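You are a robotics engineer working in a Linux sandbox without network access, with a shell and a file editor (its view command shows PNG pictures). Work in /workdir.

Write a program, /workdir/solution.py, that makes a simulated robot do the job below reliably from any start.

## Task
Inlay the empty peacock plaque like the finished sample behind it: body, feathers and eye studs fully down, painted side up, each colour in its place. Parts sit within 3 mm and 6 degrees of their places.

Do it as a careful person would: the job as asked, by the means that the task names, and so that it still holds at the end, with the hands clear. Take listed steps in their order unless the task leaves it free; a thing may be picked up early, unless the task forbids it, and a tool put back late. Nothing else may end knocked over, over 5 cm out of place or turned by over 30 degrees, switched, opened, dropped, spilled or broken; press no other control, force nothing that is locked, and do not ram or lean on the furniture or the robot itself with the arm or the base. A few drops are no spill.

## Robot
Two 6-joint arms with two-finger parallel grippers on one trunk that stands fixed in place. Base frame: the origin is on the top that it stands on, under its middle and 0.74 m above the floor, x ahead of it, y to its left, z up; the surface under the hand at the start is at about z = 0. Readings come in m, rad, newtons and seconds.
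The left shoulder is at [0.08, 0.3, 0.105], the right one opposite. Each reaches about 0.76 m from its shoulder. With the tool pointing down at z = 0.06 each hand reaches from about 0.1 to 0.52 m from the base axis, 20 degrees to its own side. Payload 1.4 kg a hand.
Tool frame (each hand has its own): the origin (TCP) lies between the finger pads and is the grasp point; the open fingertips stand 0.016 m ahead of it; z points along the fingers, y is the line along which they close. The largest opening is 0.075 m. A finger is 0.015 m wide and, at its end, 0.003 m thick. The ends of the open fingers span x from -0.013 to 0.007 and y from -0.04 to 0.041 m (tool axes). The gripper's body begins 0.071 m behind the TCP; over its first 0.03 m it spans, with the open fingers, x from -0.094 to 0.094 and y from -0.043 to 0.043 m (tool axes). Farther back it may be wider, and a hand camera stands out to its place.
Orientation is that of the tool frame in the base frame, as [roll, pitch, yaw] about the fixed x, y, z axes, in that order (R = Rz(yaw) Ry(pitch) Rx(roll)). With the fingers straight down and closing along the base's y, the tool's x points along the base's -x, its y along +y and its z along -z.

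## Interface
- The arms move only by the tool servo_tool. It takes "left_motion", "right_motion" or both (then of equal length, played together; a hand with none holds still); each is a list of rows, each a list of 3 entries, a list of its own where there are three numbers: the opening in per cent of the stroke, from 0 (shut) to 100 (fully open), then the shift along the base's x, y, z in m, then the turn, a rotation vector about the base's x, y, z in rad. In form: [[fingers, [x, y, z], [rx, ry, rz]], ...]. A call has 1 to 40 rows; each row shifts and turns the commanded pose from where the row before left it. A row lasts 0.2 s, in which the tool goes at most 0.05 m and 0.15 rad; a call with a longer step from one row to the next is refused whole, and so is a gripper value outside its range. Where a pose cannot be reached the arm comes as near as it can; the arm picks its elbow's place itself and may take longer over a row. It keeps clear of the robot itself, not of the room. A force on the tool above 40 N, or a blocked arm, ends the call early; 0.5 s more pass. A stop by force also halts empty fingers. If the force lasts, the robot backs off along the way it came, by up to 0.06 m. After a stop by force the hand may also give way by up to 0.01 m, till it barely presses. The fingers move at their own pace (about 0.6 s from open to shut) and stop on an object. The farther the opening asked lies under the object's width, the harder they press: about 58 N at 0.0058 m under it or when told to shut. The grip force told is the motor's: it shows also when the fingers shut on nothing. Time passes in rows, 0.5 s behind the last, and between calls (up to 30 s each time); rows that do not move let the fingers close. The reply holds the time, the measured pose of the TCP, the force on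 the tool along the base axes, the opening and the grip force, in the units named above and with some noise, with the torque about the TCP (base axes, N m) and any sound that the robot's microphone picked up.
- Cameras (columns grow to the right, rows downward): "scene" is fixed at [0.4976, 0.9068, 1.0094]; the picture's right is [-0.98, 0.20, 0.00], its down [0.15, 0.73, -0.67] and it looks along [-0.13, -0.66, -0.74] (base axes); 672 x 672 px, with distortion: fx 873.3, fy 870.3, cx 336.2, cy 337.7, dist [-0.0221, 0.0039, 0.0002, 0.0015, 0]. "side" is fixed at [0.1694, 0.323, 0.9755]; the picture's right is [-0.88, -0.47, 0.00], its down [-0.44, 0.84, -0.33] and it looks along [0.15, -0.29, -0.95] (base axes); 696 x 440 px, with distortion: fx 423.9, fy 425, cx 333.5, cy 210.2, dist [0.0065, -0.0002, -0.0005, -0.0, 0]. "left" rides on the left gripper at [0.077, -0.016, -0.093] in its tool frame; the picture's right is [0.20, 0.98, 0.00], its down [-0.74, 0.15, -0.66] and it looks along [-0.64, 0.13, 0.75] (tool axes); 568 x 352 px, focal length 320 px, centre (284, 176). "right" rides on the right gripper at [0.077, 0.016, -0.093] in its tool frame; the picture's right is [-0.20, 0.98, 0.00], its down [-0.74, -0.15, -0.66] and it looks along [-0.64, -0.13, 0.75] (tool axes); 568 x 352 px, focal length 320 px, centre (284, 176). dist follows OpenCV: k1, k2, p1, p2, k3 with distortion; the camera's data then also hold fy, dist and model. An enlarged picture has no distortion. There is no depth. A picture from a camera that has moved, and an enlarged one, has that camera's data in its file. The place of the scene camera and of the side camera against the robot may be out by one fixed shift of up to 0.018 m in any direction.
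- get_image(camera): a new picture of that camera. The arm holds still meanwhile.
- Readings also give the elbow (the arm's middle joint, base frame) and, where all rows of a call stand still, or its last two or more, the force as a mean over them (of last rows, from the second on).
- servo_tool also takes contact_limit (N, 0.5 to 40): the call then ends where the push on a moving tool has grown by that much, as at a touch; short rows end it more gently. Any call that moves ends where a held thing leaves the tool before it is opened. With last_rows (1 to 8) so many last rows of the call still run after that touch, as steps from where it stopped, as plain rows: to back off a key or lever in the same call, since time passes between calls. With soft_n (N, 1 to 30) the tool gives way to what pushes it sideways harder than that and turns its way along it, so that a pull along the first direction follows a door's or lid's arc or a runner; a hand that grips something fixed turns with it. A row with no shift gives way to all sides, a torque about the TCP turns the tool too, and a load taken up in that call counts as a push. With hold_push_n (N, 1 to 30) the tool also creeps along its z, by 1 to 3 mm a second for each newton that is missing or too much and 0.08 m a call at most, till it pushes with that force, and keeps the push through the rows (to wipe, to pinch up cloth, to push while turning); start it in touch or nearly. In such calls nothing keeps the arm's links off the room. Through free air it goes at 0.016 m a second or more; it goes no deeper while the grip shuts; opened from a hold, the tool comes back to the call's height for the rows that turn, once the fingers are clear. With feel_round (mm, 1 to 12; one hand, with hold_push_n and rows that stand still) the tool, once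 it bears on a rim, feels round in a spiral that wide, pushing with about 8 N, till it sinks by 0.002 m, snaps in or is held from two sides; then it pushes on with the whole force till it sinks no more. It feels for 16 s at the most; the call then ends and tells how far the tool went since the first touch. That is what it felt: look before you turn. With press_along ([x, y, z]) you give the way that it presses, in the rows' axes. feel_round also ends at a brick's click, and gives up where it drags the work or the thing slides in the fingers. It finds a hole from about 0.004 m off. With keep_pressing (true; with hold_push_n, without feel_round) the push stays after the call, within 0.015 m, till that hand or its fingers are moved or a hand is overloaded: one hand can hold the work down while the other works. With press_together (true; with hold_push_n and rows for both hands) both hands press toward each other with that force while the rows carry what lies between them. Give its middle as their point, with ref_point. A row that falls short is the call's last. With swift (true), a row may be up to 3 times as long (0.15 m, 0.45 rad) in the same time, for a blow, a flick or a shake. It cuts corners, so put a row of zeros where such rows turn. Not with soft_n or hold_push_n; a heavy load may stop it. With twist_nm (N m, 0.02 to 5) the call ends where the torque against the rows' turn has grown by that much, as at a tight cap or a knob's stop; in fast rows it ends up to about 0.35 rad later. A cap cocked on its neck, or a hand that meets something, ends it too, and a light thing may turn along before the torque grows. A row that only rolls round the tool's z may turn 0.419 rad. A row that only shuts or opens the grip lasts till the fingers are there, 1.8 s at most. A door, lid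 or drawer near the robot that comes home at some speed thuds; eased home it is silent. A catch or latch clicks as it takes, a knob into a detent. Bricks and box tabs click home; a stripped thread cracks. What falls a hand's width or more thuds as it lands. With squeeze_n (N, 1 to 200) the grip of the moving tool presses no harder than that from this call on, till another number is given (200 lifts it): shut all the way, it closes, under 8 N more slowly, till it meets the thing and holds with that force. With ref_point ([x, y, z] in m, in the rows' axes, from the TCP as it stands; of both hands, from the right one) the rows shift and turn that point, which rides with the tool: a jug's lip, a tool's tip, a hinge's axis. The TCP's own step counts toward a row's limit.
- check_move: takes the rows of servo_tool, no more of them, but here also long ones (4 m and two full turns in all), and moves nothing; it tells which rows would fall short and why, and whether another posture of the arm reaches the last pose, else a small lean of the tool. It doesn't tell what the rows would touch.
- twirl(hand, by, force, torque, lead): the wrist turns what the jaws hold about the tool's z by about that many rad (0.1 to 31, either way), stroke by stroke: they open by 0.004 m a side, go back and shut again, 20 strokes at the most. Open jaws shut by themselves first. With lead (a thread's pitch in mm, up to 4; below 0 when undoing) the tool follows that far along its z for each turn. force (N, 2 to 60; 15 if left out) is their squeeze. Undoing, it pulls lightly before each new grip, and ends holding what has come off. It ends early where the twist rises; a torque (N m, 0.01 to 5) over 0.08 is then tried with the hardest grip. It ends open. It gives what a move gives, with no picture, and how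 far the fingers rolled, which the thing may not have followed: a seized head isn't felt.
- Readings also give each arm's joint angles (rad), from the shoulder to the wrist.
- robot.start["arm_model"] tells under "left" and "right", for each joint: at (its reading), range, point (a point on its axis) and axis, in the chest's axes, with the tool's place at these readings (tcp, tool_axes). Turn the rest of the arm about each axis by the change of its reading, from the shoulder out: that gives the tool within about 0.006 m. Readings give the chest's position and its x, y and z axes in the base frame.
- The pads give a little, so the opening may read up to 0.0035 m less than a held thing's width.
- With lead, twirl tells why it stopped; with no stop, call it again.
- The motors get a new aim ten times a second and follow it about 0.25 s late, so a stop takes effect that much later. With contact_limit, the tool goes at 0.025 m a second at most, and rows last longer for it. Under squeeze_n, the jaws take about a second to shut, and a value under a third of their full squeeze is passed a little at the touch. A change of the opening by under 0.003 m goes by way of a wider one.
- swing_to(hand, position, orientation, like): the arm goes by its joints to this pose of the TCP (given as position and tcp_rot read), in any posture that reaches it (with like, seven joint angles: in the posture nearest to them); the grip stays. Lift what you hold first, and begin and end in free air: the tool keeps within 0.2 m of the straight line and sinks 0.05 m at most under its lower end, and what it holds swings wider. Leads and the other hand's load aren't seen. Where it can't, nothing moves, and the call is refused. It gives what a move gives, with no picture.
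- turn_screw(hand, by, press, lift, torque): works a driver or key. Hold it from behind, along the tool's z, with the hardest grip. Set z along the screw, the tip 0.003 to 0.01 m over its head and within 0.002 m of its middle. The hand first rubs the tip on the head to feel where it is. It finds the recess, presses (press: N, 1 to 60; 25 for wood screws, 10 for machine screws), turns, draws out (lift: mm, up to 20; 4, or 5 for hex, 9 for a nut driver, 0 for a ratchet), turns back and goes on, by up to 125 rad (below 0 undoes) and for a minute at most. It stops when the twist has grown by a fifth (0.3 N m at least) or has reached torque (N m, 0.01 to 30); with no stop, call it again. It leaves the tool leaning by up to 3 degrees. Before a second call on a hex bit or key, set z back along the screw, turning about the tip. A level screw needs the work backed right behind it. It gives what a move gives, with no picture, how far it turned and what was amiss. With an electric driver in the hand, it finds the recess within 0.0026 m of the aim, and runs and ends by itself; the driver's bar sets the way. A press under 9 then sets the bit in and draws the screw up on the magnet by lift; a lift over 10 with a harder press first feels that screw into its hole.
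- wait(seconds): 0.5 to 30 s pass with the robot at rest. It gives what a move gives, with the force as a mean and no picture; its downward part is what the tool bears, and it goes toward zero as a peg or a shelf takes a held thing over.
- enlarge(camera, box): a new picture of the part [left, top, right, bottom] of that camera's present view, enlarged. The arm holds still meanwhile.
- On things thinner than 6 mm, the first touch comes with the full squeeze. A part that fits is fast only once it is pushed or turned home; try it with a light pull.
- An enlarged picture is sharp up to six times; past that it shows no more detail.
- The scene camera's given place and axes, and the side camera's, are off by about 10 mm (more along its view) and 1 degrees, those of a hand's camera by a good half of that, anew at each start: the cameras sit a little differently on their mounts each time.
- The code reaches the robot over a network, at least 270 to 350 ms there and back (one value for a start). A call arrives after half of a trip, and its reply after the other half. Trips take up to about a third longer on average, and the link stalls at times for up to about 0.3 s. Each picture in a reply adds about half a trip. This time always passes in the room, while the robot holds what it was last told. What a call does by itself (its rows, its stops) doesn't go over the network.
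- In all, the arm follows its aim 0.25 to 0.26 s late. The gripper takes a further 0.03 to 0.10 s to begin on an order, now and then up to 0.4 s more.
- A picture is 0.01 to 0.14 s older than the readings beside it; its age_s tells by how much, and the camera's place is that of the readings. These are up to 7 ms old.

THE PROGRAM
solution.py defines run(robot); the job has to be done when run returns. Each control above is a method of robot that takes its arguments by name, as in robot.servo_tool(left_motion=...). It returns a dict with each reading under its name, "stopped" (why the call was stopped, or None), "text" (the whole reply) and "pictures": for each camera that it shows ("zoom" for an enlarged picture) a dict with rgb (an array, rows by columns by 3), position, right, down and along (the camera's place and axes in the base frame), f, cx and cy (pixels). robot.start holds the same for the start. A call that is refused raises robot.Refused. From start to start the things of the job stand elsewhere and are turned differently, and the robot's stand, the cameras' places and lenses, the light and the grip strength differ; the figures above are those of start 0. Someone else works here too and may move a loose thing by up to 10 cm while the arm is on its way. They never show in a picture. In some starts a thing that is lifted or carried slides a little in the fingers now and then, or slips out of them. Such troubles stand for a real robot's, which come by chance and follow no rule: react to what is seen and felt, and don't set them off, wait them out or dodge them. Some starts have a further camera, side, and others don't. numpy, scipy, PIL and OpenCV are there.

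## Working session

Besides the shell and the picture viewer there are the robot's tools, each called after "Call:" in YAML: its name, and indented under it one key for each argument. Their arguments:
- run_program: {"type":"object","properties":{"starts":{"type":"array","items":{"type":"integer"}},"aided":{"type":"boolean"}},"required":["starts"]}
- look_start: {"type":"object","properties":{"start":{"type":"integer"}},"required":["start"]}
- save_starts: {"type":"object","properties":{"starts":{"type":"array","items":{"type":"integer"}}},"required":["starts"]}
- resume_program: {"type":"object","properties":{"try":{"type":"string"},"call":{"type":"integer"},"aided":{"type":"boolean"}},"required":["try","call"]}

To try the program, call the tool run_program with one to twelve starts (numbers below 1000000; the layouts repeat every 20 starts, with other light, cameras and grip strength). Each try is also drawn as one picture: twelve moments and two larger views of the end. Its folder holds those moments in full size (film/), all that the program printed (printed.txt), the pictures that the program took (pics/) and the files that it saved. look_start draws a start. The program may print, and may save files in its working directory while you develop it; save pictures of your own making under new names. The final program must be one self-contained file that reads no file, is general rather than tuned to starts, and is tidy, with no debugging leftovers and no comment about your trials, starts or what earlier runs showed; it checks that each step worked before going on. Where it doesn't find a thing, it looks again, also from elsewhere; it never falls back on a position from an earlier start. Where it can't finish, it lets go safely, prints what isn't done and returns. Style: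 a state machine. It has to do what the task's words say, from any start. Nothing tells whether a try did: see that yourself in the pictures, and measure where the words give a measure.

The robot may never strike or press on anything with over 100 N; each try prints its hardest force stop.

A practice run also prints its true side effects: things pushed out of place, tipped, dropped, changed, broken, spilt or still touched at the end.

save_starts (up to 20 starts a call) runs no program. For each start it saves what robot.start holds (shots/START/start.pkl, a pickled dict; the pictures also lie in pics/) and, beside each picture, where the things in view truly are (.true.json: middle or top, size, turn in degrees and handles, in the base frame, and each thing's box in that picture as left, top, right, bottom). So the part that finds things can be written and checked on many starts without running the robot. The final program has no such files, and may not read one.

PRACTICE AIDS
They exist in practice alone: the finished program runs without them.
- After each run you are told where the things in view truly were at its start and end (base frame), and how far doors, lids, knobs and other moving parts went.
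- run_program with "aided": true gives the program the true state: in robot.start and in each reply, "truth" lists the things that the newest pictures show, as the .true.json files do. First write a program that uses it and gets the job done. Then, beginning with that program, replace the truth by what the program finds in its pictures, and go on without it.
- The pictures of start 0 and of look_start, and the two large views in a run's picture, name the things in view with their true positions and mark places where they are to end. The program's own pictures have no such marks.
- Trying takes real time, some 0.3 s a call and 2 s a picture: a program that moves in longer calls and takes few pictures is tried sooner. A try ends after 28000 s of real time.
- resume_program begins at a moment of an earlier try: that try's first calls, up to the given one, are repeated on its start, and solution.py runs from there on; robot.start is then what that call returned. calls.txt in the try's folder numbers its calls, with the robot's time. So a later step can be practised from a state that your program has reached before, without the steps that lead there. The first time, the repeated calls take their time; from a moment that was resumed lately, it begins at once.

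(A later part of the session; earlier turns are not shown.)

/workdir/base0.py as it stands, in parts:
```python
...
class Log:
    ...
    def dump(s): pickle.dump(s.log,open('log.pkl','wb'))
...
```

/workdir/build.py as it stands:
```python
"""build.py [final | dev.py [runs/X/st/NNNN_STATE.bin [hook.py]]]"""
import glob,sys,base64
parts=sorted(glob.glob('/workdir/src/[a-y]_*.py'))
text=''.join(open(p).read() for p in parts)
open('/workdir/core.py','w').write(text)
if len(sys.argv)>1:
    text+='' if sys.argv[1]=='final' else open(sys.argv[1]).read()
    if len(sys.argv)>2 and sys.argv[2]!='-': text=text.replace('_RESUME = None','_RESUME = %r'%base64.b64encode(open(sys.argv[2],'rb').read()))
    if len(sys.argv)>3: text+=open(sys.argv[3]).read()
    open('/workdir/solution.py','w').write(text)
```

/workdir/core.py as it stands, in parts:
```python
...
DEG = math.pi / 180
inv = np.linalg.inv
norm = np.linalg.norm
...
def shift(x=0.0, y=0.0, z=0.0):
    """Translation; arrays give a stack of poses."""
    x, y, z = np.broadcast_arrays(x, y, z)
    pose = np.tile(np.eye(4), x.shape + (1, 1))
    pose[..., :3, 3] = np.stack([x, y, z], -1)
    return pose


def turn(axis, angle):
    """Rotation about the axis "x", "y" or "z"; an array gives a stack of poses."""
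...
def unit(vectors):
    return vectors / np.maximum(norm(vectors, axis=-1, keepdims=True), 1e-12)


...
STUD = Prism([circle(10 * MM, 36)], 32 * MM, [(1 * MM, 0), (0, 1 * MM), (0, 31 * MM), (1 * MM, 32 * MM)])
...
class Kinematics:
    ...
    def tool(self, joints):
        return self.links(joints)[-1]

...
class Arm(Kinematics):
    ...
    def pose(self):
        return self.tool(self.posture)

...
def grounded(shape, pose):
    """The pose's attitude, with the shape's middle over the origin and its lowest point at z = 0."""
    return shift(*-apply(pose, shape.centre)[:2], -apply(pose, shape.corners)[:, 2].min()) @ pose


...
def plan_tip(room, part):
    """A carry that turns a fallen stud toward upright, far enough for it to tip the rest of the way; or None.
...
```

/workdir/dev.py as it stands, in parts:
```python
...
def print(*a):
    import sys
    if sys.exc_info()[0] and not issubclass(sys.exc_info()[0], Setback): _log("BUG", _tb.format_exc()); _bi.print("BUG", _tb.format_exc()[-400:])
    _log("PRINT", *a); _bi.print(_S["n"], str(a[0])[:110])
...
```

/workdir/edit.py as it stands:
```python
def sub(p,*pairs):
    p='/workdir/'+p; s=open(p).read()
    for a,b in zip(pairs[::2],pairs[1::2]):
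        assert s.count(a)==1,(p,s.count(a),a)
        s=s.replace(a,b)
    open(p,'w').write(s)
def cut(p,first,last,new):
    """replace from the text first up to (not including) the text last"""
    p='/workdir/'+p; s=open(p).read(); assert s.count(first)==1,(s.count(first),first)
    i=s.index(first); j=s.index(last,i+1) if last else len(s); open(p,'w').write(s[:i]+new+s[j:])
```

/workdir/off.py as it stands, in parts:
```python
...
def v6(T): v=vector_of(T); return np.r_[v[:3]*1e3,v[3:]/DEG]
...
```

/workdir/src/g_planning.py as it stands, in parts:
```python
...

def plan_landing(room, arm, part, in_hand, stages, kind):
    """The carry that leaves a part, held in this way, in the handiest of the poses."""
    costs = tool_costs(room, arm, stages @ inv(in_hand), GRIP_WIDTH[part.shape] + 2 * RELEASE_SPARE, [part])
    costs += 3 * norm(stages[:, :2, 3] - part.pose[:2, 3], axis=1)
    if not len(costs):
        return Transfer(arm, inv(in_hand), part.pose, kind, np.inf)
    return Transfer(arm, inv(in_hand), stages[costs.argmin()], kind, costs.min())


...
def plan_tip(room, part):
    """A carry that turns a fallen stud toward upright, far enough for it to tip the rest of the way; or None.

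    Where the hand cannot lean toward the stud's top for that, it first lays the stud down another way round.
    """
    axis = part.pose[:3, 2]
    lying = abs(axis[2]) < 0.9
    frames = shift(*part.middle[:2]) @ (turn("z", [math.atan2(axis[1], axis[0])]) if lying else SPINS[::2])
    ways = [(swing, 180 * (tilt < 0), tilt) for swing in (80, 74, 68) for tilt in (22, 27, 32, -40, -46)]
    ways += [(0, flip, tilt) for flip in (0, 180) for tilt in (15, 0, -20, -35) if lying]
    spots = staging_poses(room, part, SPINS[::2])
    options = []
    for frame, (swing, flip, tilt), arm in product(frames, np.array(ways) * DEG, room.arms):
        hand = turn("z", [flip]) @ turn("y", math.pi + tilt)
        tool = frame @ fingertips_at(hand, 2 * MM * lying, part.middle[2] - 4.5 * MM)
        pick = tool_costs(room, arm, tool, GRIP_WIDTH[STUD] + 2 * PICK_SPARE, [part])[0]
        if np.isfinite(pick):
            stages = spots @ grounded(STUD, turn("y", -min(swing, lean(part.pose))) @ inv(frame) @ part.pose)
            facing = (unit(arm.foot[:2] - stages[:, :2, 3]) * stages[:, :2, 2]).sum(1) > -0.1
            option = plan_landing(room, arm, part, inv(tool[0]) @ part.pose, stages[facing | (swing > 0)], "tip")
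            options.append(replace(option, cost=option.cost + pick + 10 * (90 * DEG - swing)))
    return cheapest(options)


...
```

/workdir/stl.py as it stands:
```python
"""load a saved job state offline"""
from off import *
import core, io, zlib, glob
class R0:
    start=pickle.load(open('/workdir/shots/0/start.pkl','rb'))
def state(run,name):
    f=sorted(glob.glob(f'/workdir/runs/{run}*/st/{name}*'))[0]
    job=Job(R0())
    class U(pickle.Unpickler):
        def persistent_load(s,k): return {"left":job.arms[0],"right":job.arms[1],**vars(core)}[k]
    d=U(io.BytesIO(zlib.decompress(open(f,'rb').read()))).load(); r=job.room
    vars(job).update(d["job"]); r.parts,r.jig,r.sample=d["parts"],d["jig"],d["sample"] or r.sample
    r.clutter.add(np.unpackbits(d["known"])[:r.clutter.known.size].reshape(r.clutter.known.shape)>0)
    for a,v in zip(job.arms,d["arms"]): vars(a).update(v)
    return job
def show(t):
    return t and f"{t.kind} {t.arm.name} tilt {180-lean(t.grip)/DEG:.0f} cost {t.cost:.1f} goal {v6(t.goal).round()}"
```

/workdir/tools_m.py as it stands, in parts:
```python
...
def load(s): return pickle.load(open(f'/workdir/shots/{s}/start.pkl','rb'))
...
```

```bash
cd /workdir && for r in 026_start232 026_start236 026_start214 026_start238; do echo == $r; grep -E "STATE (APPROACH|EXAMINE|SURVEY|INSPECT|ABANDON)|PRINT" runs/$r/dev.txt | sed -E 's/^\[ *([0-9]+) +[0-9.]+ +[0-9]+\]/\1/; s/\[ +/[/g; s/ +/ /g; s/ \]/]/g; s/STATE //; s/\.[0-9]*//g' | awk '/TEST DROP/{on=1} on' | grep -v "carry: test\| seat [lr].* \?$x_never" | cut -c1-150 | head -48; done
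```

```text
== 026_start232
265 PRINT TEST DROP pink [0 -0 0]
305 PRINT TEST DROP orange [0 -0 0]
309 APPROACH stud 5 orange at [344 -281 9 116 -20 116] tip right tilt 68 cost 4 goal [372 -259 3 22 -13 118]
340 PRINT TEST DROP orange [0 -0 0]
345 EXAMINE 
347 APPROACH stud 5 orange at [602 -139 -1 -0 -0 -0] stage right tilt 35 cost 6 goal [195 65 0 0 0 60]
413 APPROACH stud 3 pink at [383 -107 8 70 -68 70] tip right tilt 44 cost 2 goal [346 -147 1 -5 -9 -59]
432 APPROACH stud 3 pink at [356 -150 -0 0 -0 0] stage right tilt 0 cost 4 goal [135 -55 0 0 0 45]
478 APPROACH stud 1 orange at [383 -250 7 106 -34 107] tip right tilt 68 cost 4 goal [372 -259 3 22 -13 118]
499 APPROACH stud 1 orange at [368 -259 -1 -0 0 0] stage right tilt 0 cost 4 goal [135 -55 0 0 0 60]
531 PRINT TEST DROP orange [0 0 0]
535 APPROACH None orange at [265 31 30 -1 0 -0] stage left tilt 0 cost 6 goal [195 65 0 0 0 -15]
574 APPROACH stud 2 yellow at [517 -332 -1 -0 0 0] stage right tilt 8 cost 4 goal [195 65 0 0 0 75]
618 INSPECT 
== 026_start236
88 PRINT TEST DROP blue [0 0 0]
104 PRINT TEST DROP blue [0 0 0]
227 APPROACH feather 3 teal at [172 256 2 0 0 -62] drag left tilt 15 cost 14 goal [230 271 2 0 0 -62]
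270 APPROACH feather 4 green at [148 -162 -1 -0 -0 -83] drag left tilt 5 cost 7 goal [178 -110 -1 -0 -0 -83]
395 PRINT TEST DROP yellow [0 -0 0]
408 PRINT TEST DROP yellow [0 -0 0]
412 APPROACH None yellow at [440 -82 11 -3 0 179] stage right tilt 8 cost 6 goal [285 -175 0 0 0 180]
476 APPROACH stud 2 yellow at [406 -298 -1 -0 0 0] stage right tilt 0 cost 4 goal [135 -55 0 0 0 75]
517 INSPECT 
== 026_start214
318 PRINT TEST DROP orange [0 -0 0]
323 SURVEY blue green purple teal green teal purple orange yellow pink yellow orange pink
335 PRINT TEST DROP yellow [0 -0 0]
340 APPROACH stud 4 yellow at [423 -223 30 -0 -180 -0] tip right tilt 134 cost 2 goal [375 -250 15 -100 0 -0]
371 PRINT TEST DROP yellow [0 -0 0]
402 APPROACH stud 5 orange at [550 -273 31 -0 -179 -0] tip right tilt 134 cost 3 goal [187 -101 15 68 -119 115]
421 EXAMINE 
423 APPROACH stud 5 orange at [186 -97 8 90 -52 90] tip right tilt 44 cost 2 goal [193 -112 1 10 -6 119]
458 PRINT TEST DROP orange [0 -0 0]
463 EXAMINE 
474 APPROACH None orange at [258 -95 38 -5 89 5] tip right tilt 67 cost 5 goal [180 119 3 -16 16 88]
481 PRINT grip: the stud is the other way up
486 EXAMINE 
494 APPROACH None orange at [259 -94 35 -5 86 5] tip right tilt 65 cost 5 goal [180 119 3 -14 14 89]
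513 APPROACH stud 5 orange at [180 117 31 0 -179 0] tip right tilt 134 cost 2 goal [187 -101 15 -32 120 -101]
534 EXAMINE 
537 APPROACH stud 5 orange at [182 -97 8 90 -52 90] tip right tilt 44 cost 2 goal [193 -112 1 10 -6 119]
608 APPROACH stud 2 yellow at [379 -252 8 -68 70 67] tip right tilt 105 cost 15 goal [383 -248 10 -91 52 90]
627 APPROACH stud 2 yellow at [387 -247 8 -91 52 91] tip right tilt 105 cost 15 goal [388 -243 10 -110 29 110]
646 EXAMINE 
648 APPROACH stud 2 yellow at [392 -243 7 -110 29 110] tip right tilt 105 cost 15 goal [388 -243 10 -110 29 110]
668 EXAMINE 
671 APPROACH stud 2 yellow at [391 -246 7 -110 29 110] tip right tilt 105 cost 15 goal [388 -243 10 -110 29 110]
690 EXAMINE 
692 APPROACH stud 2 yellow at [394 -240 7 -110 29 110] tip right tilt 90 cost 15 goal [391 -235 10 127 -0 -127]
712 EXAMINE 
715 APPROACH stud 2 yellow at [390 -232 7 0 -89 0] tip right tilt 50 cost 3 goal [375 -237 1 -7 -7 -89]
759 INSPECT 
== 026_start238
286 PRINT TEST DROP orange [0 -0 0]
303 PRINT TEST DROP orange [0 -0 0]
310 APPROACH stud 1 orange at [430 -249 8 105 -36 105] tip right tilt 90 cost 16 goal [383 -248 10 -46 -80 -46]
328 EXAMINE 
330 APPROACH stud 1 orange at [373 -250 7 -90 52 90] tip right tilt 105 cost 15 goal [383 -248 10 -90 52 90]
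348 EXAMINE 
352 APPROACH stud 1 orange at [381 -250 7 -93 50 93] tip right tilt 105 cost 15 goal [383 -248 10 -90 52 90]
370 EXAMINE 
372 APPROACH stud 1 orange at [382 -249 7 -91 51 91] tip right tilt 105 cost 15 goal [383 -248 10 -90 52 90]
391 EXAMINE 
395 APPROACH stud 1 orange at [387 -248 7 -91 52 91] tip right tilt 105 cost 15 goal [388 -243 10 -110 29 110]
413 EXAMINE 
415 APPROACH stud 1 orange at [390 -246 7 -111 28 111] tip right tilt 105 cost 15 goal [388 -243 10 -110 29 110]
434 EXAMINE 
436 APPROACH stud 1 orange at [392 -243 7 -111 29 110] tip right tilt 90 cost 15 goal [391 -235 10 -127 -0 127]
455 EXAMINE 
458 APPROACH stud 1 orange at [392 -231 7 0 -89 0] tip right tilt 50 cost 4 goal [193 -112 1 10 -6 119]
496 PRINT TEST DROP orange [0 0 0]
503 SURVEY blue green purple teal green teal purple orange yellow pink yellow orange pink
561 PRINT TEST DROP yellow [0 -0 0]
567 APPROACH None yellow at [435 -139 16 -2 0 179] stage right tilt 0 cost 6 goal [195 -55 0 -0 -0 -120]
670 PRINT choose: no way is found to take the orange part
675 SURVEY blue green purple teal green teal purple orange yellow pink yellow orange pink
698 PRINT choose: no way is found to take the orange part
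703 PRINT choose: no way is found to take the orange part
707 PRINT choose: no way is found to take the orange part
713 SURVEY blue green purple teal green teal purple orange yellow pink yellow orange pink
743 PRINT choose: no way is found to take the orange part
752 SURVEY blue green purple teal green teal purple orange yellow pink yellow orange pink
779 PRINT choose: no way is found to take the orange part
782 PRINT choose: no way is found to take the orange part
787 SURVEY blue green purple teal green teal purple orange yellow pink yellow orange pink
823 PRINT choose: no way is found to take the orange part
836 SURVEY blue green purple teal green teal purple orange yellow pink yellow orange pink
846 PRINT choose: no way is found to take the orange part
849 PRINT choose: no way is found to take the orange part
856 PRINT choose: no way is found to take the orange part
863 PRINT choose: no way is found to take the orange part
866 PRINT choose: no way is found to take the orange part
869 PRINT choose: no way is found to take the orange part
876 SURVEY blue green purple teal green teal purple orange yellow pink yellow orange pink
909 PRINT choose: no way is found to take the orange part
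921 SURVEY blue green purple teal green teal purple orange yellow pink yellow orange pink
944 PRINT choose: no way is found to take the orange part
957 PRINT choose: no way is found to take the orange part
964 SURVEY blue green purple teal green teal purple orange yellow pink yellow orange pink
999 INSPECT 
1007 PRINT not done: the orange part for stud 1
```

```bash
cd /workdir && cat > t44.py <<'E'
from stl import *
import time
job=state('026_start238','0352_CHOOSE'); room=job.room
p=job.part; print(v6(p.pose).round())
arm=job.arms[1]
mid=p.middle
for xy in [(0.38,-0.25),(0.25,-0.2)]:
 for h in range(0,360,30):
    p.pose=shift(*xy)@turn('z',h*DEG)@grounded(STUD,turn('y',90*DEG))
    t0=time.time(); t=plan_tip(room,p)
    print(xy,h,show(t),'axis',t and t.goal[:3,2].round(2),round(time.time()-t0,1))
E
python3 t44.py
```

```text
[ 382. -251.    7.  -93.   50.   93.]
(0.38, -0.25) 0 tip right tilt 90 cost 15.9 goal [ 383. -249.   10.  -91.   52.   91.] axis [-0.5   0.87  0.  ] 0.3
(0.38, -0.25) 30 tip right tilt 90 cost 15.9 goal [ 383. -249.   10.  -91.   52.   91.] axis [-0.5   0.87  0.  ] 0.2
(0.38, -0.25) 60 tip right tilt 68 cost 4.9 goal [ 372. -240.    4.  -12.   20.   59.] axis [0.19 0.32 0.93] 0.5
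(0.38, -0.25) 90 tip right tilt 105 cost 15.9 goal [ 389. -243.   10. -110.   30.  110.] axis [-0.87  0.5   0.  ] 0.5
(0.38, -0.25) 120 tip right tilt 105 cost 15.8 goal [ 389. -243.   10. -110.   30.  110.] axis [-0.87  0.5   0.  ] 0.7
(0.38, -0.25) 150 tip right tilt 105 cost 15.8 goal [ 389. -243.   10. -110.   30.  110.] axis [-0.87  0.5   0.  ] 0.6
(0.38, -0.25) 180 tip right tilt 44 cost 3.5 goal [ 194. -113.    2.    5.    9.  -60.] axis [ 0.09 -0.15  0.98] 0.6
(0.38, -0.25) 210 tip right tilt 44 cost 3.5 goal [ 194. -113.    2.    5.    9.  -60.] axis [ 0.09 -0.15  0.98] 0.5
(0.38, -0.25) 240 tip right tilt 50 cost 3.0 goal [ 194. -113.    2.    5.    9.  -60.] axis [ 0.09 -0.15  0.98] 1.0
(0.38, -0.25) 270 tip right tilt 50 cost 3.6 goal [ 194. -113.    2.    5.    9.  -60.] axis [ 0.09 -0.15  0.98] 1.0
(0.38, -0.25) 300 tip right tilt 68 cost 4.6 goal [ 372. -240.    4.  -12.   20.   59.] axis [0.19 0.32 0.93] 0.4
(0.38, -0.25) 330 tip right tilt 68 cost 5.2 goal [ 372. -240.    4.  -12.   20.   59.] axis [0.19 0.32 0.93] 0.3
(0.25, -0.2) 0 None axis None 0.1
(0.25, -0.2) 30 None axis None 0.1
(0.25, -0.2) 60 None axis None 0.2
(0.25, -0.2) 90 None axis None 0.2
(0.25, -0.2) 120 None axis None 0.2
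(0.25, -0.2) 150 None axis None 0.2
(0.25, -0.2) 180 None axis None 0.2
(0.25, -0.2) 210 None axis None 0.1
(0.25, -0.2) 240 None axis None 0.1
(0.25, -0.2) 270 tip right tilt 90 cost 18.9 goal [ 209.  -63.   10. -110.   30.  110.] axis [-0.87  0.5   0.  ] 0.2
(0.25, -0.2) 300 None axis None 0.2
(0.25, -0.2) 330 None axis None 0.1
```

```bash
cd /workdir && python3 - <<'E'
from edit import *
sub('src/g_planning.py',
'''def plan_landing(room, arm, part, in_hand, stages, kind):''','''def plan_landing(room, arm, part, in_hand, stages, kind, drawbacks=0):''',
'''    costs += 3 * norm(stages[:, :2, 3] - part.pose[:2, 3], axis=1)
''','''    costs += 3 * norm(stages[:, :2, 3] - part.pose[:2, 3], axis=1) + drawbacks
''',
'''            facing = (unit(arm.foot[:2] - stages[:, :2, 3]) * stages[:, :2, 2]).sum(1) > -0.1
            option = plan_landing(room, arm, part, inv(tool[0]) @ part.pose, stages[facing | (swing > 0)], "tip")
''','''            averted = 1 - (unit(arm.foot[:2] - stages[:, :2, 3]) * stages[:, :2, 2]).sum(1)
            option = plan_landing(room, arm, part, inv(tool[0]) @ part.pose, stages, "tip", 0 if swing else 20 * averted)
''',
'''it first lays the stud down another way round.''','''it first lays the stud down facing the arm.''')
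E
python3 build.py; sed -i 's/for xy in .*/for xy in [(0.38,-0.25)]:/' t44.py; python3 t44.py
cat > t45.py <<'E'
import json,glob,numpy as np,cv2
from stl import *
P={'peacock body':[], 'tail feather':[], 'eye stud':[]}
for n in range(20):
    seen=[]
    for f in glob.glob(f'shots/{n}/pics/*.true.json'):
        d=json.load(open(f))
        for t in (d if isinstance(d,list) else d.get('things',d)):
            if t['name'] in P and t['centre'] not in seen: seen.append(t['centre']); P[t['name']].append(t['centre'][:2]+[t['yaw'],n])
pickle.dump(P,open('layouts.pkl','wb'))
for k,v in P.items():
    v=np.array(v); d=np.hypot(v[:,0]-.06,np.abs(v[:,1])-.3)
    print(k,len(v),'x',v[:,0].min(),v[:,0].max(),'y',v[:,1].min(),v[:,1].max()); print('  near',v[np.argsort(d)[:5]].tolist()); print('  far',v[np.argsort(-d)[:5]].tolist(),np.sort(d)[-3:]); print('  lowx',v[np.argsort(v[:,0])[:5]].tolist())
E
python3 t45.py
```

```text
[ 382. -251.    7.  -93.   50.   93.]
(0.38, -0.25) 0 tip right tilt 75 cost 24.8 goal [ 127. -101.   10.   47.   81.  -47.] axis [ 0.5  -0.87  0.  ] 0.2
(0.38, -0.25) 30 tip right tilt 75 cost 24.7 goal [ 127. -101.   10.   47.   81.  -47.] axis [ 0.5  -0.87  0.  ] 0.2
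(0.38, -0.25) 60 tip right tilt 68 cost 4.9 goal [ 372. -240.    4.  -12.   20.   59.] axis [0.19 0.32 0.93] 0.4
(0.38, -0.25) 90 tip right tilt 90 cost 16.3 goal [ 391. -235.   10. -127.    0.  127.] axis [-1.  0.  0.] 0.5
(0.38, -0.25) 120 tip right tilt 90 cost 16.2 goal [ 391. -235.   10. -127.    0.  127.] axis [-1.  0.  0.] 0.4
(0.38, -0.25) 150 tip right tilt 90 cost 16.2 goal [ 391. -235.   10. -127.    0.  127.] axis [-1.  0.  0.] 0.3
(0.38, -0.25) 180 tip right tilt 44 cost 3.5 goal [ 194. -113.    2.    5.    9.  -60.] axis [ 0.09 -0.15  0.98] 0.5
(0.38, -0.25) 210 tip right tilt 44 cost 3.5 goal [ 194. -113.    2.    5.    9.  -60.] axis [ 0.09 -0.15  0.98] 0.5
(0.38, -0.25) 240 tip right tilt 50 cost 3.0 goal [ 194. -113.    2.    5.    9.  -60.] axis [ 0.09 -0.15  0.98] 0.9
(0.38, -0.25) 270 tip right tilt 50 cost 3.6 goal [ 194. -113.    2.    5.    9.  -60.] axis [ 0.09 -0.15  0.98] 1.1
(0.38, -0.25) 300 tip right tilt 68 cost 4.6 goal [ 372. -240.    4.  -12.   20.   59.] axis [0.19 0.32 0.93] 0.5
(0.38, -0.25) 330 tip right tilt 68 cost 5.2 goal [ 372. -240.    4.  -12.   20.   59.] axis [0.19 0.32 0.93] 0.4
peacock body 20 x 0.395 0.623 y -0.281 0.02
  near [[0.395, -0.281, -87.0, 15.0], [0.421, -0.257, -166.0, 14.0], [0.43, -0.176, -130.0, 8.0], [0.419, -0.12, -91.0, 5.0], [0.46, -0.172, -108.0, 12.0]]
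  far [[0.591, -0.041, -67.0, 13.0], [0.623, -0.134, 154.0, 6.0], [0.607, -0.113, -86.0, 3.0], [0.547, 0.02, -17.0, 19.0], [0.596, -0.144, -120.0, 16.0]] [0.58 0.59 0.59]
  lowx [[0.395, -0.281, -87.0, 15.0], [0.419, -0.12, -91.0, 5.0], [0.421, -0.257, -166.0, 14.0], [0.425, -0.066, 37.0, 4.0], [0.43, -0.176, -130.0, 8.0]]
tail feather 120 x 0.126 0.595 y -0.313 0.491
  near [[0.145, 0.284, 1.0, 2.0], [0.159, 0.248, -153.0, 0.0], [0.178, 0.317, 32.0, 17.0], [0.177, 0.26, -154.0, 16.0], [0.184, 0.334, 25.0, 9.0]]
  far [[0.575, 0.484, 168.0, 19.0], [0.595, 0.3, 174.0, 17.0], [0.57, 0.153, -54.0, 14.0], [0.561, 0.407, -16.0, 13.0], [0.57, 0.344, 20.0, 8.0]] [0.53 0.53 0.55]
  lowx [[0.126, -0.036, 146.0, 9.0], [0.129, 0.153, -27.0, 15.0], [0.13, -0.172, -164.0, 15.0], [0.135, 0.131, -30.0, 10.0], [0.135, -0.188, -167.0, 14.0]]
eye stud 120 x 0.117 0.613 y -0.465 -0.034
  near [[0.15, -0.303, -55.0, 7.0], [0.15, -0.266, -123.0, 10.0], [0.117, -0.163, 0.0, 1.0], [0.166, -0.196, -110.0, 8.0], [0.141, -0.174, -101.0, 9.0]]
  far [[0.575, -0.034, -62.0, 4.0], [0.6, -0.1, -77.0, 19.0], [0.613, -0.164, -127.0, 0.0], [0.601, -0.143, -87.0, 12.0], [0.594, -0.165, 41.0, 1.0]] [0.57 0.58 0.58]
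  lowx [[0.117, -0.163, 0.0, 1.0], [0.124, -0.164, -17.0, 19.0], [0.141, -0.174, -101.0, 9.0], [0.15, -0.303, -55.0, 7.0], [0.15, -0.266, -123.0, 10.0]]
```

```bash
cd /workdir && ls && cat build.py && wc -l src/*.py
```

```text
an12.py
an4.py
an4b.py
an7.py
an8.py
ba1.pkl
ba1.py
base0.py
build.py
col1.py
core.py
core_old.py
dev.py
edit.py
err1.py
err2.py
exp1.py
exp2.py
exp3.py
exp4.py
fing.pkl
fit1.pkl
fit1.py
fr1.py
geo1.py
hook_drop.py
hook_stop.py
ins.py
kin0.py
layouts.pkl
lg.sh
mount1.py
mv.py
off.py
part1.py
pics
runs
sc0.py
sc1.py
sc2.py
sc3.py
sc4.py
shot.py
shots
sight.pkl
slides.py
solution.py
src
src_ctx5
start0
stl.py
t1.py
t10.py
t11.py
t12.py
t13.py
t2.py
t20.py
t21.py
t22.py
t23.py
t24.py
t25.py
t26.py
t27.py
t28.py
t29.py
t3.py
t30.py
t31.py
t32.py
t33.py
t34.py
t35.py
t36.py
t37.py
t38.py
t39.py
t4.py
t40.py
t41.py
t42.py
t43.py
t44.py
t45.py
t5.py
t6.py
t7.py
t8.py
t9.py
t9b.py
tools_m.py
vis0.py
viz
"""build.py [final | dev.py [runs/X/st/NNNN_STATE.bin [hook.py]]]"""
import glob,sys,base64
parts=sorted(glob.glob('/workdir/src/[a-y]_*.py'))
text=''.join(open(p).read() for p in parts)
open('/workdir/core.py','w').write(text)
if len(sys.argv)>1:
    text+='' if sys.argv[1]=='final' else open(sys.argv[1]).read()
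    if len(sys.argv)>2 and sys.argv[2]!='-': text=text.replace('_RESUME = None','_RESUME = %r'%base64.b64encode(open(sys.argv[2],'rb').read()))
    if len(sys.argv)>3: text+=open(sys.argv[3]).read()
    open('/workdir/solution.py','w').write(text)
   262 src/a_geometry.py
    72 src/b_kinematics.py
   242 src/c_vision.py
   296 src/d_finding.py
   166 src/e_room.py
   141 src/f_arm.py
   346 src/g_planning.py
   682 src/h_job.py
  2207 total
```

```bash
cd /workdir && cat src/a_geometry.py src/b_kinematics.py
```

```text
"""Inlay the peacock plaque like the finished sample behind it.

The hand cameras do all the seeing. Known outlines are fitted to their pictures: first the
plaque and the fingers, which calibrates each arm, then the sample and the loose parts. Each
part is carried to its place (by way of the table where one grip cannot reach both ends),
lined up by sight, lowered, released and checked. `Job` at the end is the state machine.

Lengths are in metres, angles in radians, and poses are 4 x 4 matrices.
"""
import copy
import math
from collections import Counter
from dataclasses import dataclass, replace
from enum import Enum, auto
from functools import cached_property
from itertools import product

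import cv2
import numpy as np
from scipy.optimize import least_squares
from scipy.spatial.transform import Rotation

MM = 1e-3
DEG = math.pi / 180
inv = np.linalg.inv
norm = np.linalg.norm


# ---------------------------------------------------------------------------------- poses

def shift(x=0.0, y=0.0, z=0.0):
    """Translation; arrays give a stack of poses."""
    x, y, z = np.broadcast_arrays(x, y, z)
    pose = np.tile(np.eye(4), x.shape + (1, 1))
    pose[..., :3, 3] = np.stack([x, y, z], -1)
    return pose


def turn(axis, angle):
    """Rotation about the axis "x", "y" or "z"; an array gives a stack of poses."""
    i, j = {"x": (1, 2), "y": (2, 0), "z": (0, 1)}[axis]
    pose = np.tile(np.eye(4), np.shape(angle) + (1, 1))
    pose[..., i, i] = pose[..., j, j] = np.cos(angle)
    pose[..., j, i] = np.sin(angle)
    pose[..., i, j] = -np.sin(angle)
    return pose


def pose_of(vector):
    """Pose from a translation followed by a rotation vector."""
    vector = np.asarray(vector, float)
    pose = shift(*np.moveaxis(vector[..., :3], -1, 0))
    pose[..., :3, :3] = Rotation.from_rotvec(vector[..., 3:]).as_matrix()
    return pose


def vector_of(pose):
    return np.concatenate([pose[..., :3, 3], Rotation.from_matrix(pose[..., :3, :3]).as_rotvec()], -1)


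def apply(pose, points):
    return points @ np.swapaxes(pose[..., :3, :3], -1, -2) + (
        pose[..., None, :3, 3] if pose.ndim > 2 else pose[:3, 3])


def change(start, end):
    """Shift and rotation vector, in base axes, that lead from one pose to another."""
    spin = Rotation.from_matrix(end[..., :3, :3] @ np.swapaxes(start[..., :3, :3], -1, -2))
    return np.concatenate([end[..., :3, 3] - start[..., :3, 3], spin.as_rotvec()], -1)


def between(start, end, share):
    return start @ pose_of(np.multiply.outer(share, vector_of(inv(start) @ end)))


def unit(vectors):
    return vectors / np.maximum(norm(vectors, axis=-1, keepdims=True), 1e-12)


def heading(pose):
    return math.atan2(pose[1, 0] - pose[0, 1], pose[0, 0] + pose[1, 1])


def lean(pose):
    """Angle between the pose's z axis and the vertical."""
    return np.arccos(np.clip(pose[..., 2, 2], -1, 1))


def ramp(value, zero, one):
    return np.clip((value - zero) / (one - zero), 0, 1)


def grid(*axes):
    return [a.ravel() for a in np.meshgrid(*axes, indexing="ij")]


# --------------------------------------------------------------------------------- shapes

def circle(radius, sides=24):
    angles = np.arange(sides) * 2 * math.pi / sides
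    return radius * np.c_[np.cos(angles), np.sin(angles)]


def inset(loop, distance):
    """A counter-clockwise loop with every side moved inward."""
    along = unit(np.roll(loop, -1, 0) - loop)
    after = np.c_[-along[:, 1], along[:, 0]]
    before = np.roll(after, 1, 0)
    return loop + distance * (after + before) / (1 + (after * before).sum(1))[:, None]


def rectangle(x0, x1, y0, y1):
    return np.array([[x0, y0], [x1, y0], [x1, y1], [x0, y1]], float)


def signed_distance(mask):
    """Cells from the mask's border, negative inside it."""
    return cv2.distanceTransform(1 - mask, cv2.DIST_L2, 5) - cv2.distanceTransform(mask, cv2.DIST_L2, 5)


def at_height(loop, z):
    return np.c_[loop, np.full(len(loop), z)]


class Solid:
    """Flat-faced shape skinned over stacks of rings, with its edges sampled for fitting.

    Rings run counter-clockwise about z (clockwise for holes) and are stacked upward. A stack
    of one ring is a painted outline, seen from above only.
    """

    def __init__(self, stacks, spacing):
        self.faces, edges = [], []
        for stack in map(np.array, stacks):
            following = np.roll(stack, -1, 1)
            up = np.tile([0.0, 0.0, 1.0], (1, stack.shape[1], 1))
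            if len(stack) == 1:
                edges.append((stack, following, up, unit(np.cross(following - stack, up)), True))
                continue
            sides = unit(np.cross(following[1:] - stack[:-1], stack[1:] - following[:-1]))
            normals = np.concatenate([-up, sides, up])
            edges.append((stack, following, normals[:-1], normals[1:], False))
            edges.append((stack[:-1], stack[1:], np.roll(sides, 1, 1), sides, False))
            quads = np.stack([stack[:-1], following[:-1], following[1:], stack[1:]], 2)
            self.faces.extend(quads.reshape(-1, 4, 3))
        samples = []
        for *columns, painted in edges:
            for start, end, first, second in zip(*(c.reshape(-1, 3) for c in columns)):
                count = max(1, round(norm(end - start) / spacing) - 1)
                for share in np.arange(1, count + 1) / (count + 1):
                    samples.append([*(start + share * (end - start)), *unit(end - start),
                                    *first, *second, painted])
        samples = np.array(samples)
        self.points, self.tangents, self.first, self.second = np.split(samples[:, :12], 4, 1)
        self.painted = samples[:, 12] > 0
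        self.faces = np.array(self.faces)

    def edges(self, eye):
        """Edge samples facing the eye: points, tangents, outward ways, and which are outline."""
        sight = unit(eye - self.points)
        first, second = (sight * self.first).sum(1), (sight * self.second).sum(1)
        sharp = (np.abs((self.first * self.second).sum(1)) < 0.3) | (np.abs(self.first - self.second)[:, 2] > 0.5)
        outline = np.where(self.painted, first > 0.1, first * second < 0)
        crease = ~self.painted & sharp & (np.minimum(first, second) > 0.1)
        outward = np.where(self.painted[:, None], self.second, self.first + self.second)
        keep = (outline | crease) & ~self.hides(self.points, eye, -0.9 * MM)
        return self.points[keep], self.tangents[keep], outward[keep], outline[keep]

    def hides(self, points, eye, margin):
        return np.zeros(len(points), bool)


class Prism(Solid):
    """An outline with holes, standing on z = 0. A profile of insets and heights can bevel its walls."""

    def __init__(self, loops, height, profile=None):
        self.loops, self.height = loops, height
        self.radius = norm(loops[0], axis=1).max() + 5 * MM
        super().__init__([[at_height(inset(loop, step), z) for step, z in profile or [(0, 0), (0, height)]]
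                          for loop in loops], max(1.6 * MM, self.radius / 50))
        self.cell = max(0.25 * MM, self.radius / 400)
        solid = np.zeros((int(2 * self.radius / self.cell),) * 2, np.uint8)
        cv2.fillPoly(solid, [np.int32(np.round((loop + self.radius) / self.cell * 16)) for loop in loops],
                     1, shift=4)
        self.field = self.cell * signed_distance(solid)
        self.centre = np.array([*(loops[0].min(0) + loops[0].max(0)) / 2, height / 2])
        self.corners = np.vstack([at_height(loops[0], z) for z in (0, height)])

    def outside(self, points):
        """Distance of points from the outline in plan, negative within it."""
        places = (points[..., :2] + self.radius) / self.cell
        within = np.clip(places, 0, len(self.field) - 1)
        cells = np.int32(within + 0.5)
        return self.field[cells[..., 1], cells[..., 0]] + self.cell * norm(places - within, axis=-1)

    def distance(self, points):
        beside = self.outside(points)
        beyond = np.abs(points[..., 2] - self.height / 2) - self.height / 2
        return np.where(np.minimum(beside, beyond) > 0, np.hypot(beside, beyond), np.maximum(beside, beyond))

    def hides(self, points, eye, margin):
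        """Which points the prism, grown by the margin, screens from the eye."""
        way = unit(eye - points)
        rise = np.where(np.abs(way[:, 2]) < 1e-6, 1e-6, way[:, 2])
        low, high = (-margin - points[:, 2]) / rise, (self.height + margin - points[:, 2]) / rise
        nearest = ((self.centre - points) * way).sum(1)
        enter = np.maximum(np.minimum(low, high), np.maximum(nearest - self.radius - self.height, 0))
        leave = np.minimum(np.maximum(low, high), nearest + self.radius + self.height)
        steps = enter[:, None] + (leave - enter)[:, None] * np.linspace(0, 1, 16)
        inside = self.outside(points[:, None] + steps[..., None] * way[:, None]) < margin
        return (leave > enter) & inside.any(1)


PLAY = 1.15 * MM           # between a part and its pocket
POCKET_DEPTH = 8 * MM
PLAQUE_TOP = 28 * MM       # above the table
EYE_RADIUS = 113.2 * MM    # from the middle of the fan to a feather's hole

# The plaque's frame lies in its top face at the middle of the fan, with x toward the fan's crown.
_HALF_POCKET = np.array([[56.08, -6.83], [105.07, -20.6], [117.46, -21.6], [131.87, -16.94],
                         [142.2, -7.63], [145.46, 0]]) * MM - [EYE_RADIUS, 0]
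FEATHER_POCKET = np.vstack([_HALF_POCKET, (_HALF_POCKET * [1, -1])[-2::-1]])
BODY_POCKET = np.array([[54.8, 24.07], [48.33, 7.07], [31.4, 7.07], [9.34, 23.1], [-9.4, 23.1],
                        [-24.16, 12.57], [-24.16, -12.57], [-9.4, -23.1], [9.34, -23.1], [29.37, -9.08],
                        [57.4, -9.08], [67.13, -2.56], [67.13, 8.33]]) * MM
FEATHER_SEATS = turn("z", np.array([80, 48, 16, -16, -48, -80]) * DEG) @ shift(EYE_RADIUS, 0, -POCKET_DEPTH)
BODY_SEAT = shift(-28 * MM, 0, -POCKET_DEPTH)
_FAN = 156.86 * MM * turn("z", np.arange(-84, 85, 12) * DEG)[:, :2, 0]
PLAQUE_LOOPS = [at_height(np.vstack([_FAN, [[-62.72 * MM, 0.156], [-62.72 * MM, -0.156]]]), 0)] + [
    apply(seat, at_height(pocket[::-1], POCKET_DEPTH))
    for seat, pocket in [(BODY_SEAT, BODY_POCKET)] + [(s, FEATHER_POCKET) for s in FEATHER_SEATS]]
PLAQUE_MIDDLE = np.array([0.047, 0, 0])
SAMPLE_STANCE = shift(0, 0, 0.074) @ turn("y", -62 * DEG)

PLAQUE = Solid([[loop] for loop in PLAQUE_LOOPS], 2.5 * MM)
PLAQUE_FACE = Prism([loop[:, :2] for loop in PLAQUE_LOOPS], POCKET_DEPTH)
JIG = Prism([rectangle(-0.08, 0.174, -0.175, 0.175)], 19 * MM)
_WALL = [(0, 0.8 * MM), (0, 20 * MM)]
BODY = Prism([inset(BODY_POCKET, PLAY)], 20 * MM, _WALL)
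FEATHER = Prism([inset(FEATHER_POCKET, PLAY), circle(11.1 * MM, 36)[::-1]], 20 * MM, _WALL)
STUD = Prism([circle(10 * MM, 36)], 32 * MM, [(1 * MM, 0), (0, 1 * MM), (0, 31 * MM), (1 * MM, 32 * MM)])
END_FOR_END = shift(0, 0, STUD.height) @ turn("y", math.pi)

# Points on the plain paint of a part's top, and the ways in which a part can lie on the table.
TOP_SPOTS = {FEATHER: at_height(circle(15 * MM, 12) + [3 * MM, 0], FEATHER.height + 0.5 * MM),
             STUD: at_height(circle(7.5 * MM, 12), STUD.height + 0.5 * MM)}
_HEADINGS = turn("z", np.arange(0, 360, 15) * DEG)
RESTS = {BODY: _HEADINGS, FEATHER: _HEADINGS,
         STUD: np.concatenate([_HEADINGS[:1], _HEADINGS[:12] @ shift(0, 0, 10 * MM) @ turn("y", 90 * DEG)])}

STUD_LEANS = np.concatenate([_HEADINGS[::2] @ shift(0, 0, 5 * MM) @ turn("y", tilt * DEG) for tilt in (25, 55)])

# Sections of a finger in the tool frame: z, least and greatest x, inner and outer face.
FINGER = np.array([[-64.4, -94, 7, 4, 27], [-53.3, -65.3, 6.9, 3.1, 24.2], [-12.4, -28.2, 6.8, 0.5, 7.1],
                   [1.5, -16.6, 6.5, 0, 4.9], [15.6, -4.4, 6.2, 0, 2.6]]) * MM


def finger_rings(gap):
    """Ring stacks of both fingers at the given opening."""
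    rings = np.array([[[x0, y0, z], [x1, y0, z], [x1, y1, z], [x0, y1, z]] for z, x0, x1, y0, y1 in FINGER])
    rings[..., 1] += gap / 2
    return [rings, rings[:, ::-1] * [1, -1, 1]]


# ----------------------------------------------------------------------------- kinematics

STROKE = 75 * MM
JOINT_LOW = np.array([-2.58, -1.53, -1.08, -3.1, -1.53, -2.05])
JOINT_HIGH = np.array([2.58, 2.05, 1.48, -0.035, 1.53, 2.05])
STIFFNESS = np.array([80, 80, 80, 20, 20, 10])     # of the joints, in N m per radian
UPPER_ARM, FOREARM, WRIST_DROP = 0.264, (0.245, 0.06), 0.074
WRIST_TO_TCP = shift(0.044, 0, 0.1663)
POINTING_DOWN = turn("y", math.pi)


class Kinematics:
    """One arm's chain and hand camera, with the calibration that corrects their readings.

    Joints are counted from the posture with the upper arm upright and the tool pointing down.
    """

    def __init__(self, side):
        self.side = side
        self.foot = np.array([0.06, 0.3 * side, 0.105])
        self.told_mount = np.array([[0.2030 * side, -0.7386, -0.6428, 0.0774],
                                    [0.9792, 0.1531 * side, 0.1333 * side, -0.016 * side],
                                    [0.0, -0.6565, 0.7543, -0.0931], [0, 0, 0, 1]])
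        self.told_mount = pose_of(vector_of(self.told_mount))
        self.offsets = np.zeros(6)
        self.mount = self.told_mount

    def links(self, joints):
        """Frames of the shoulder, the elbow, the wrist's two bends and the tool."""
        q = np.moveaxis(np.asarray(joints, float), -1, 0)
        shoulder = shift(*self.foot) @ turn("z", q[0]) @ shift(0.02) @ turn("y", q[1])
        elbow = shoulder @ shift(0, 0, UPPER_ARM) @ turn("y", q[2])
        pitch = elbow @ shift(FOREARM[0], 0, FOREARM[1]) @ turn("y", q[3])
        swing = pitch @ shift(0, 0, -WRIST_DROP) @ turn("x", q[4])
        return shoulder, elbow, pitch, swing, swing @ turn("z", q[5]) @ POINTING_DOWN @ WRIST_TO_TCP

    def tool(self, joints):
        return self.links(joints)[-1]

    def joints(self, tool):
        """Elbow-up joint angles for tool poses; NaN where the arm is too short."""
        wrist = tool @ inv(WRIST_TO_TCP)
        x, y, z = np.moveaxis(wrist[..., :3, 3] - self.foot, -1, 0)
        bearing = np.arctan2(y, x)
        local = turn("z", -bearing) @ wrist
        swing = np.arcsin(np.clip(local[..., 1, 2], -1, 1))
        pitch = np.arctan2(-local[..., 0, 2], -local[..., 2, 2])
        out = np.hypot(x, y) - 0.02 + WRIST_DROP * np.sin(pitch)
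        up = z + WRIST_DROP * np.cos(pitch)
        forearm = math.hypot(*FOREARM)
        cosine = (out ** 2 + up ** 2 - UPPER_ARM ** 2 - forearm ** 2) / (2 * UPPER_ARM * forearm)
        bend = np.arccos(np.where(np.abs(cosine) <= 1, cosine, np.nan))
        shoulder = np.arctan2(out, up) - np.arctan2(forearm * np.sin(bend), UPPER_ARM + forearm * np.cos(bend))
        elbow = bend - math.atan2(*FOREARM)
        rest = turn("x", -swing) @ turn("y", -pitch) @ local @ POINTING_DOWN
        roll = np.arctan2(rest[..., 1, 0], rest[..., 0, 0])
        return np.stack([bearing, shoulder, elbow, pitch - shoulder - elbow, swing, roll], -1)

    def give(self, joints):
        """Shift and turn with which the tool yields to a vertical force, per metre that it sinks."""
        tool = self.tool(joints)
        levers = (self.tool(joints + 1e-4 * np.eye(6))[:, 2, 3] - tool[2, 3]) / 1e-4
        yielded = change(tool, self.tool(joints - levers / STIFFNESS))
        return yielded / -yielded[2]

    def slack(self, joints):
        """Least distance of any joint from its stop, by truth or by reading; negative if beyond."""
        both = np.stack([joints, joints - self.offsets])
        room = np.minimum(both - JOINT_LOW, JOINT_HIGH - both).min(0).min(-1)
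        return np.nan_to_num(room, nan=-1.0)
```

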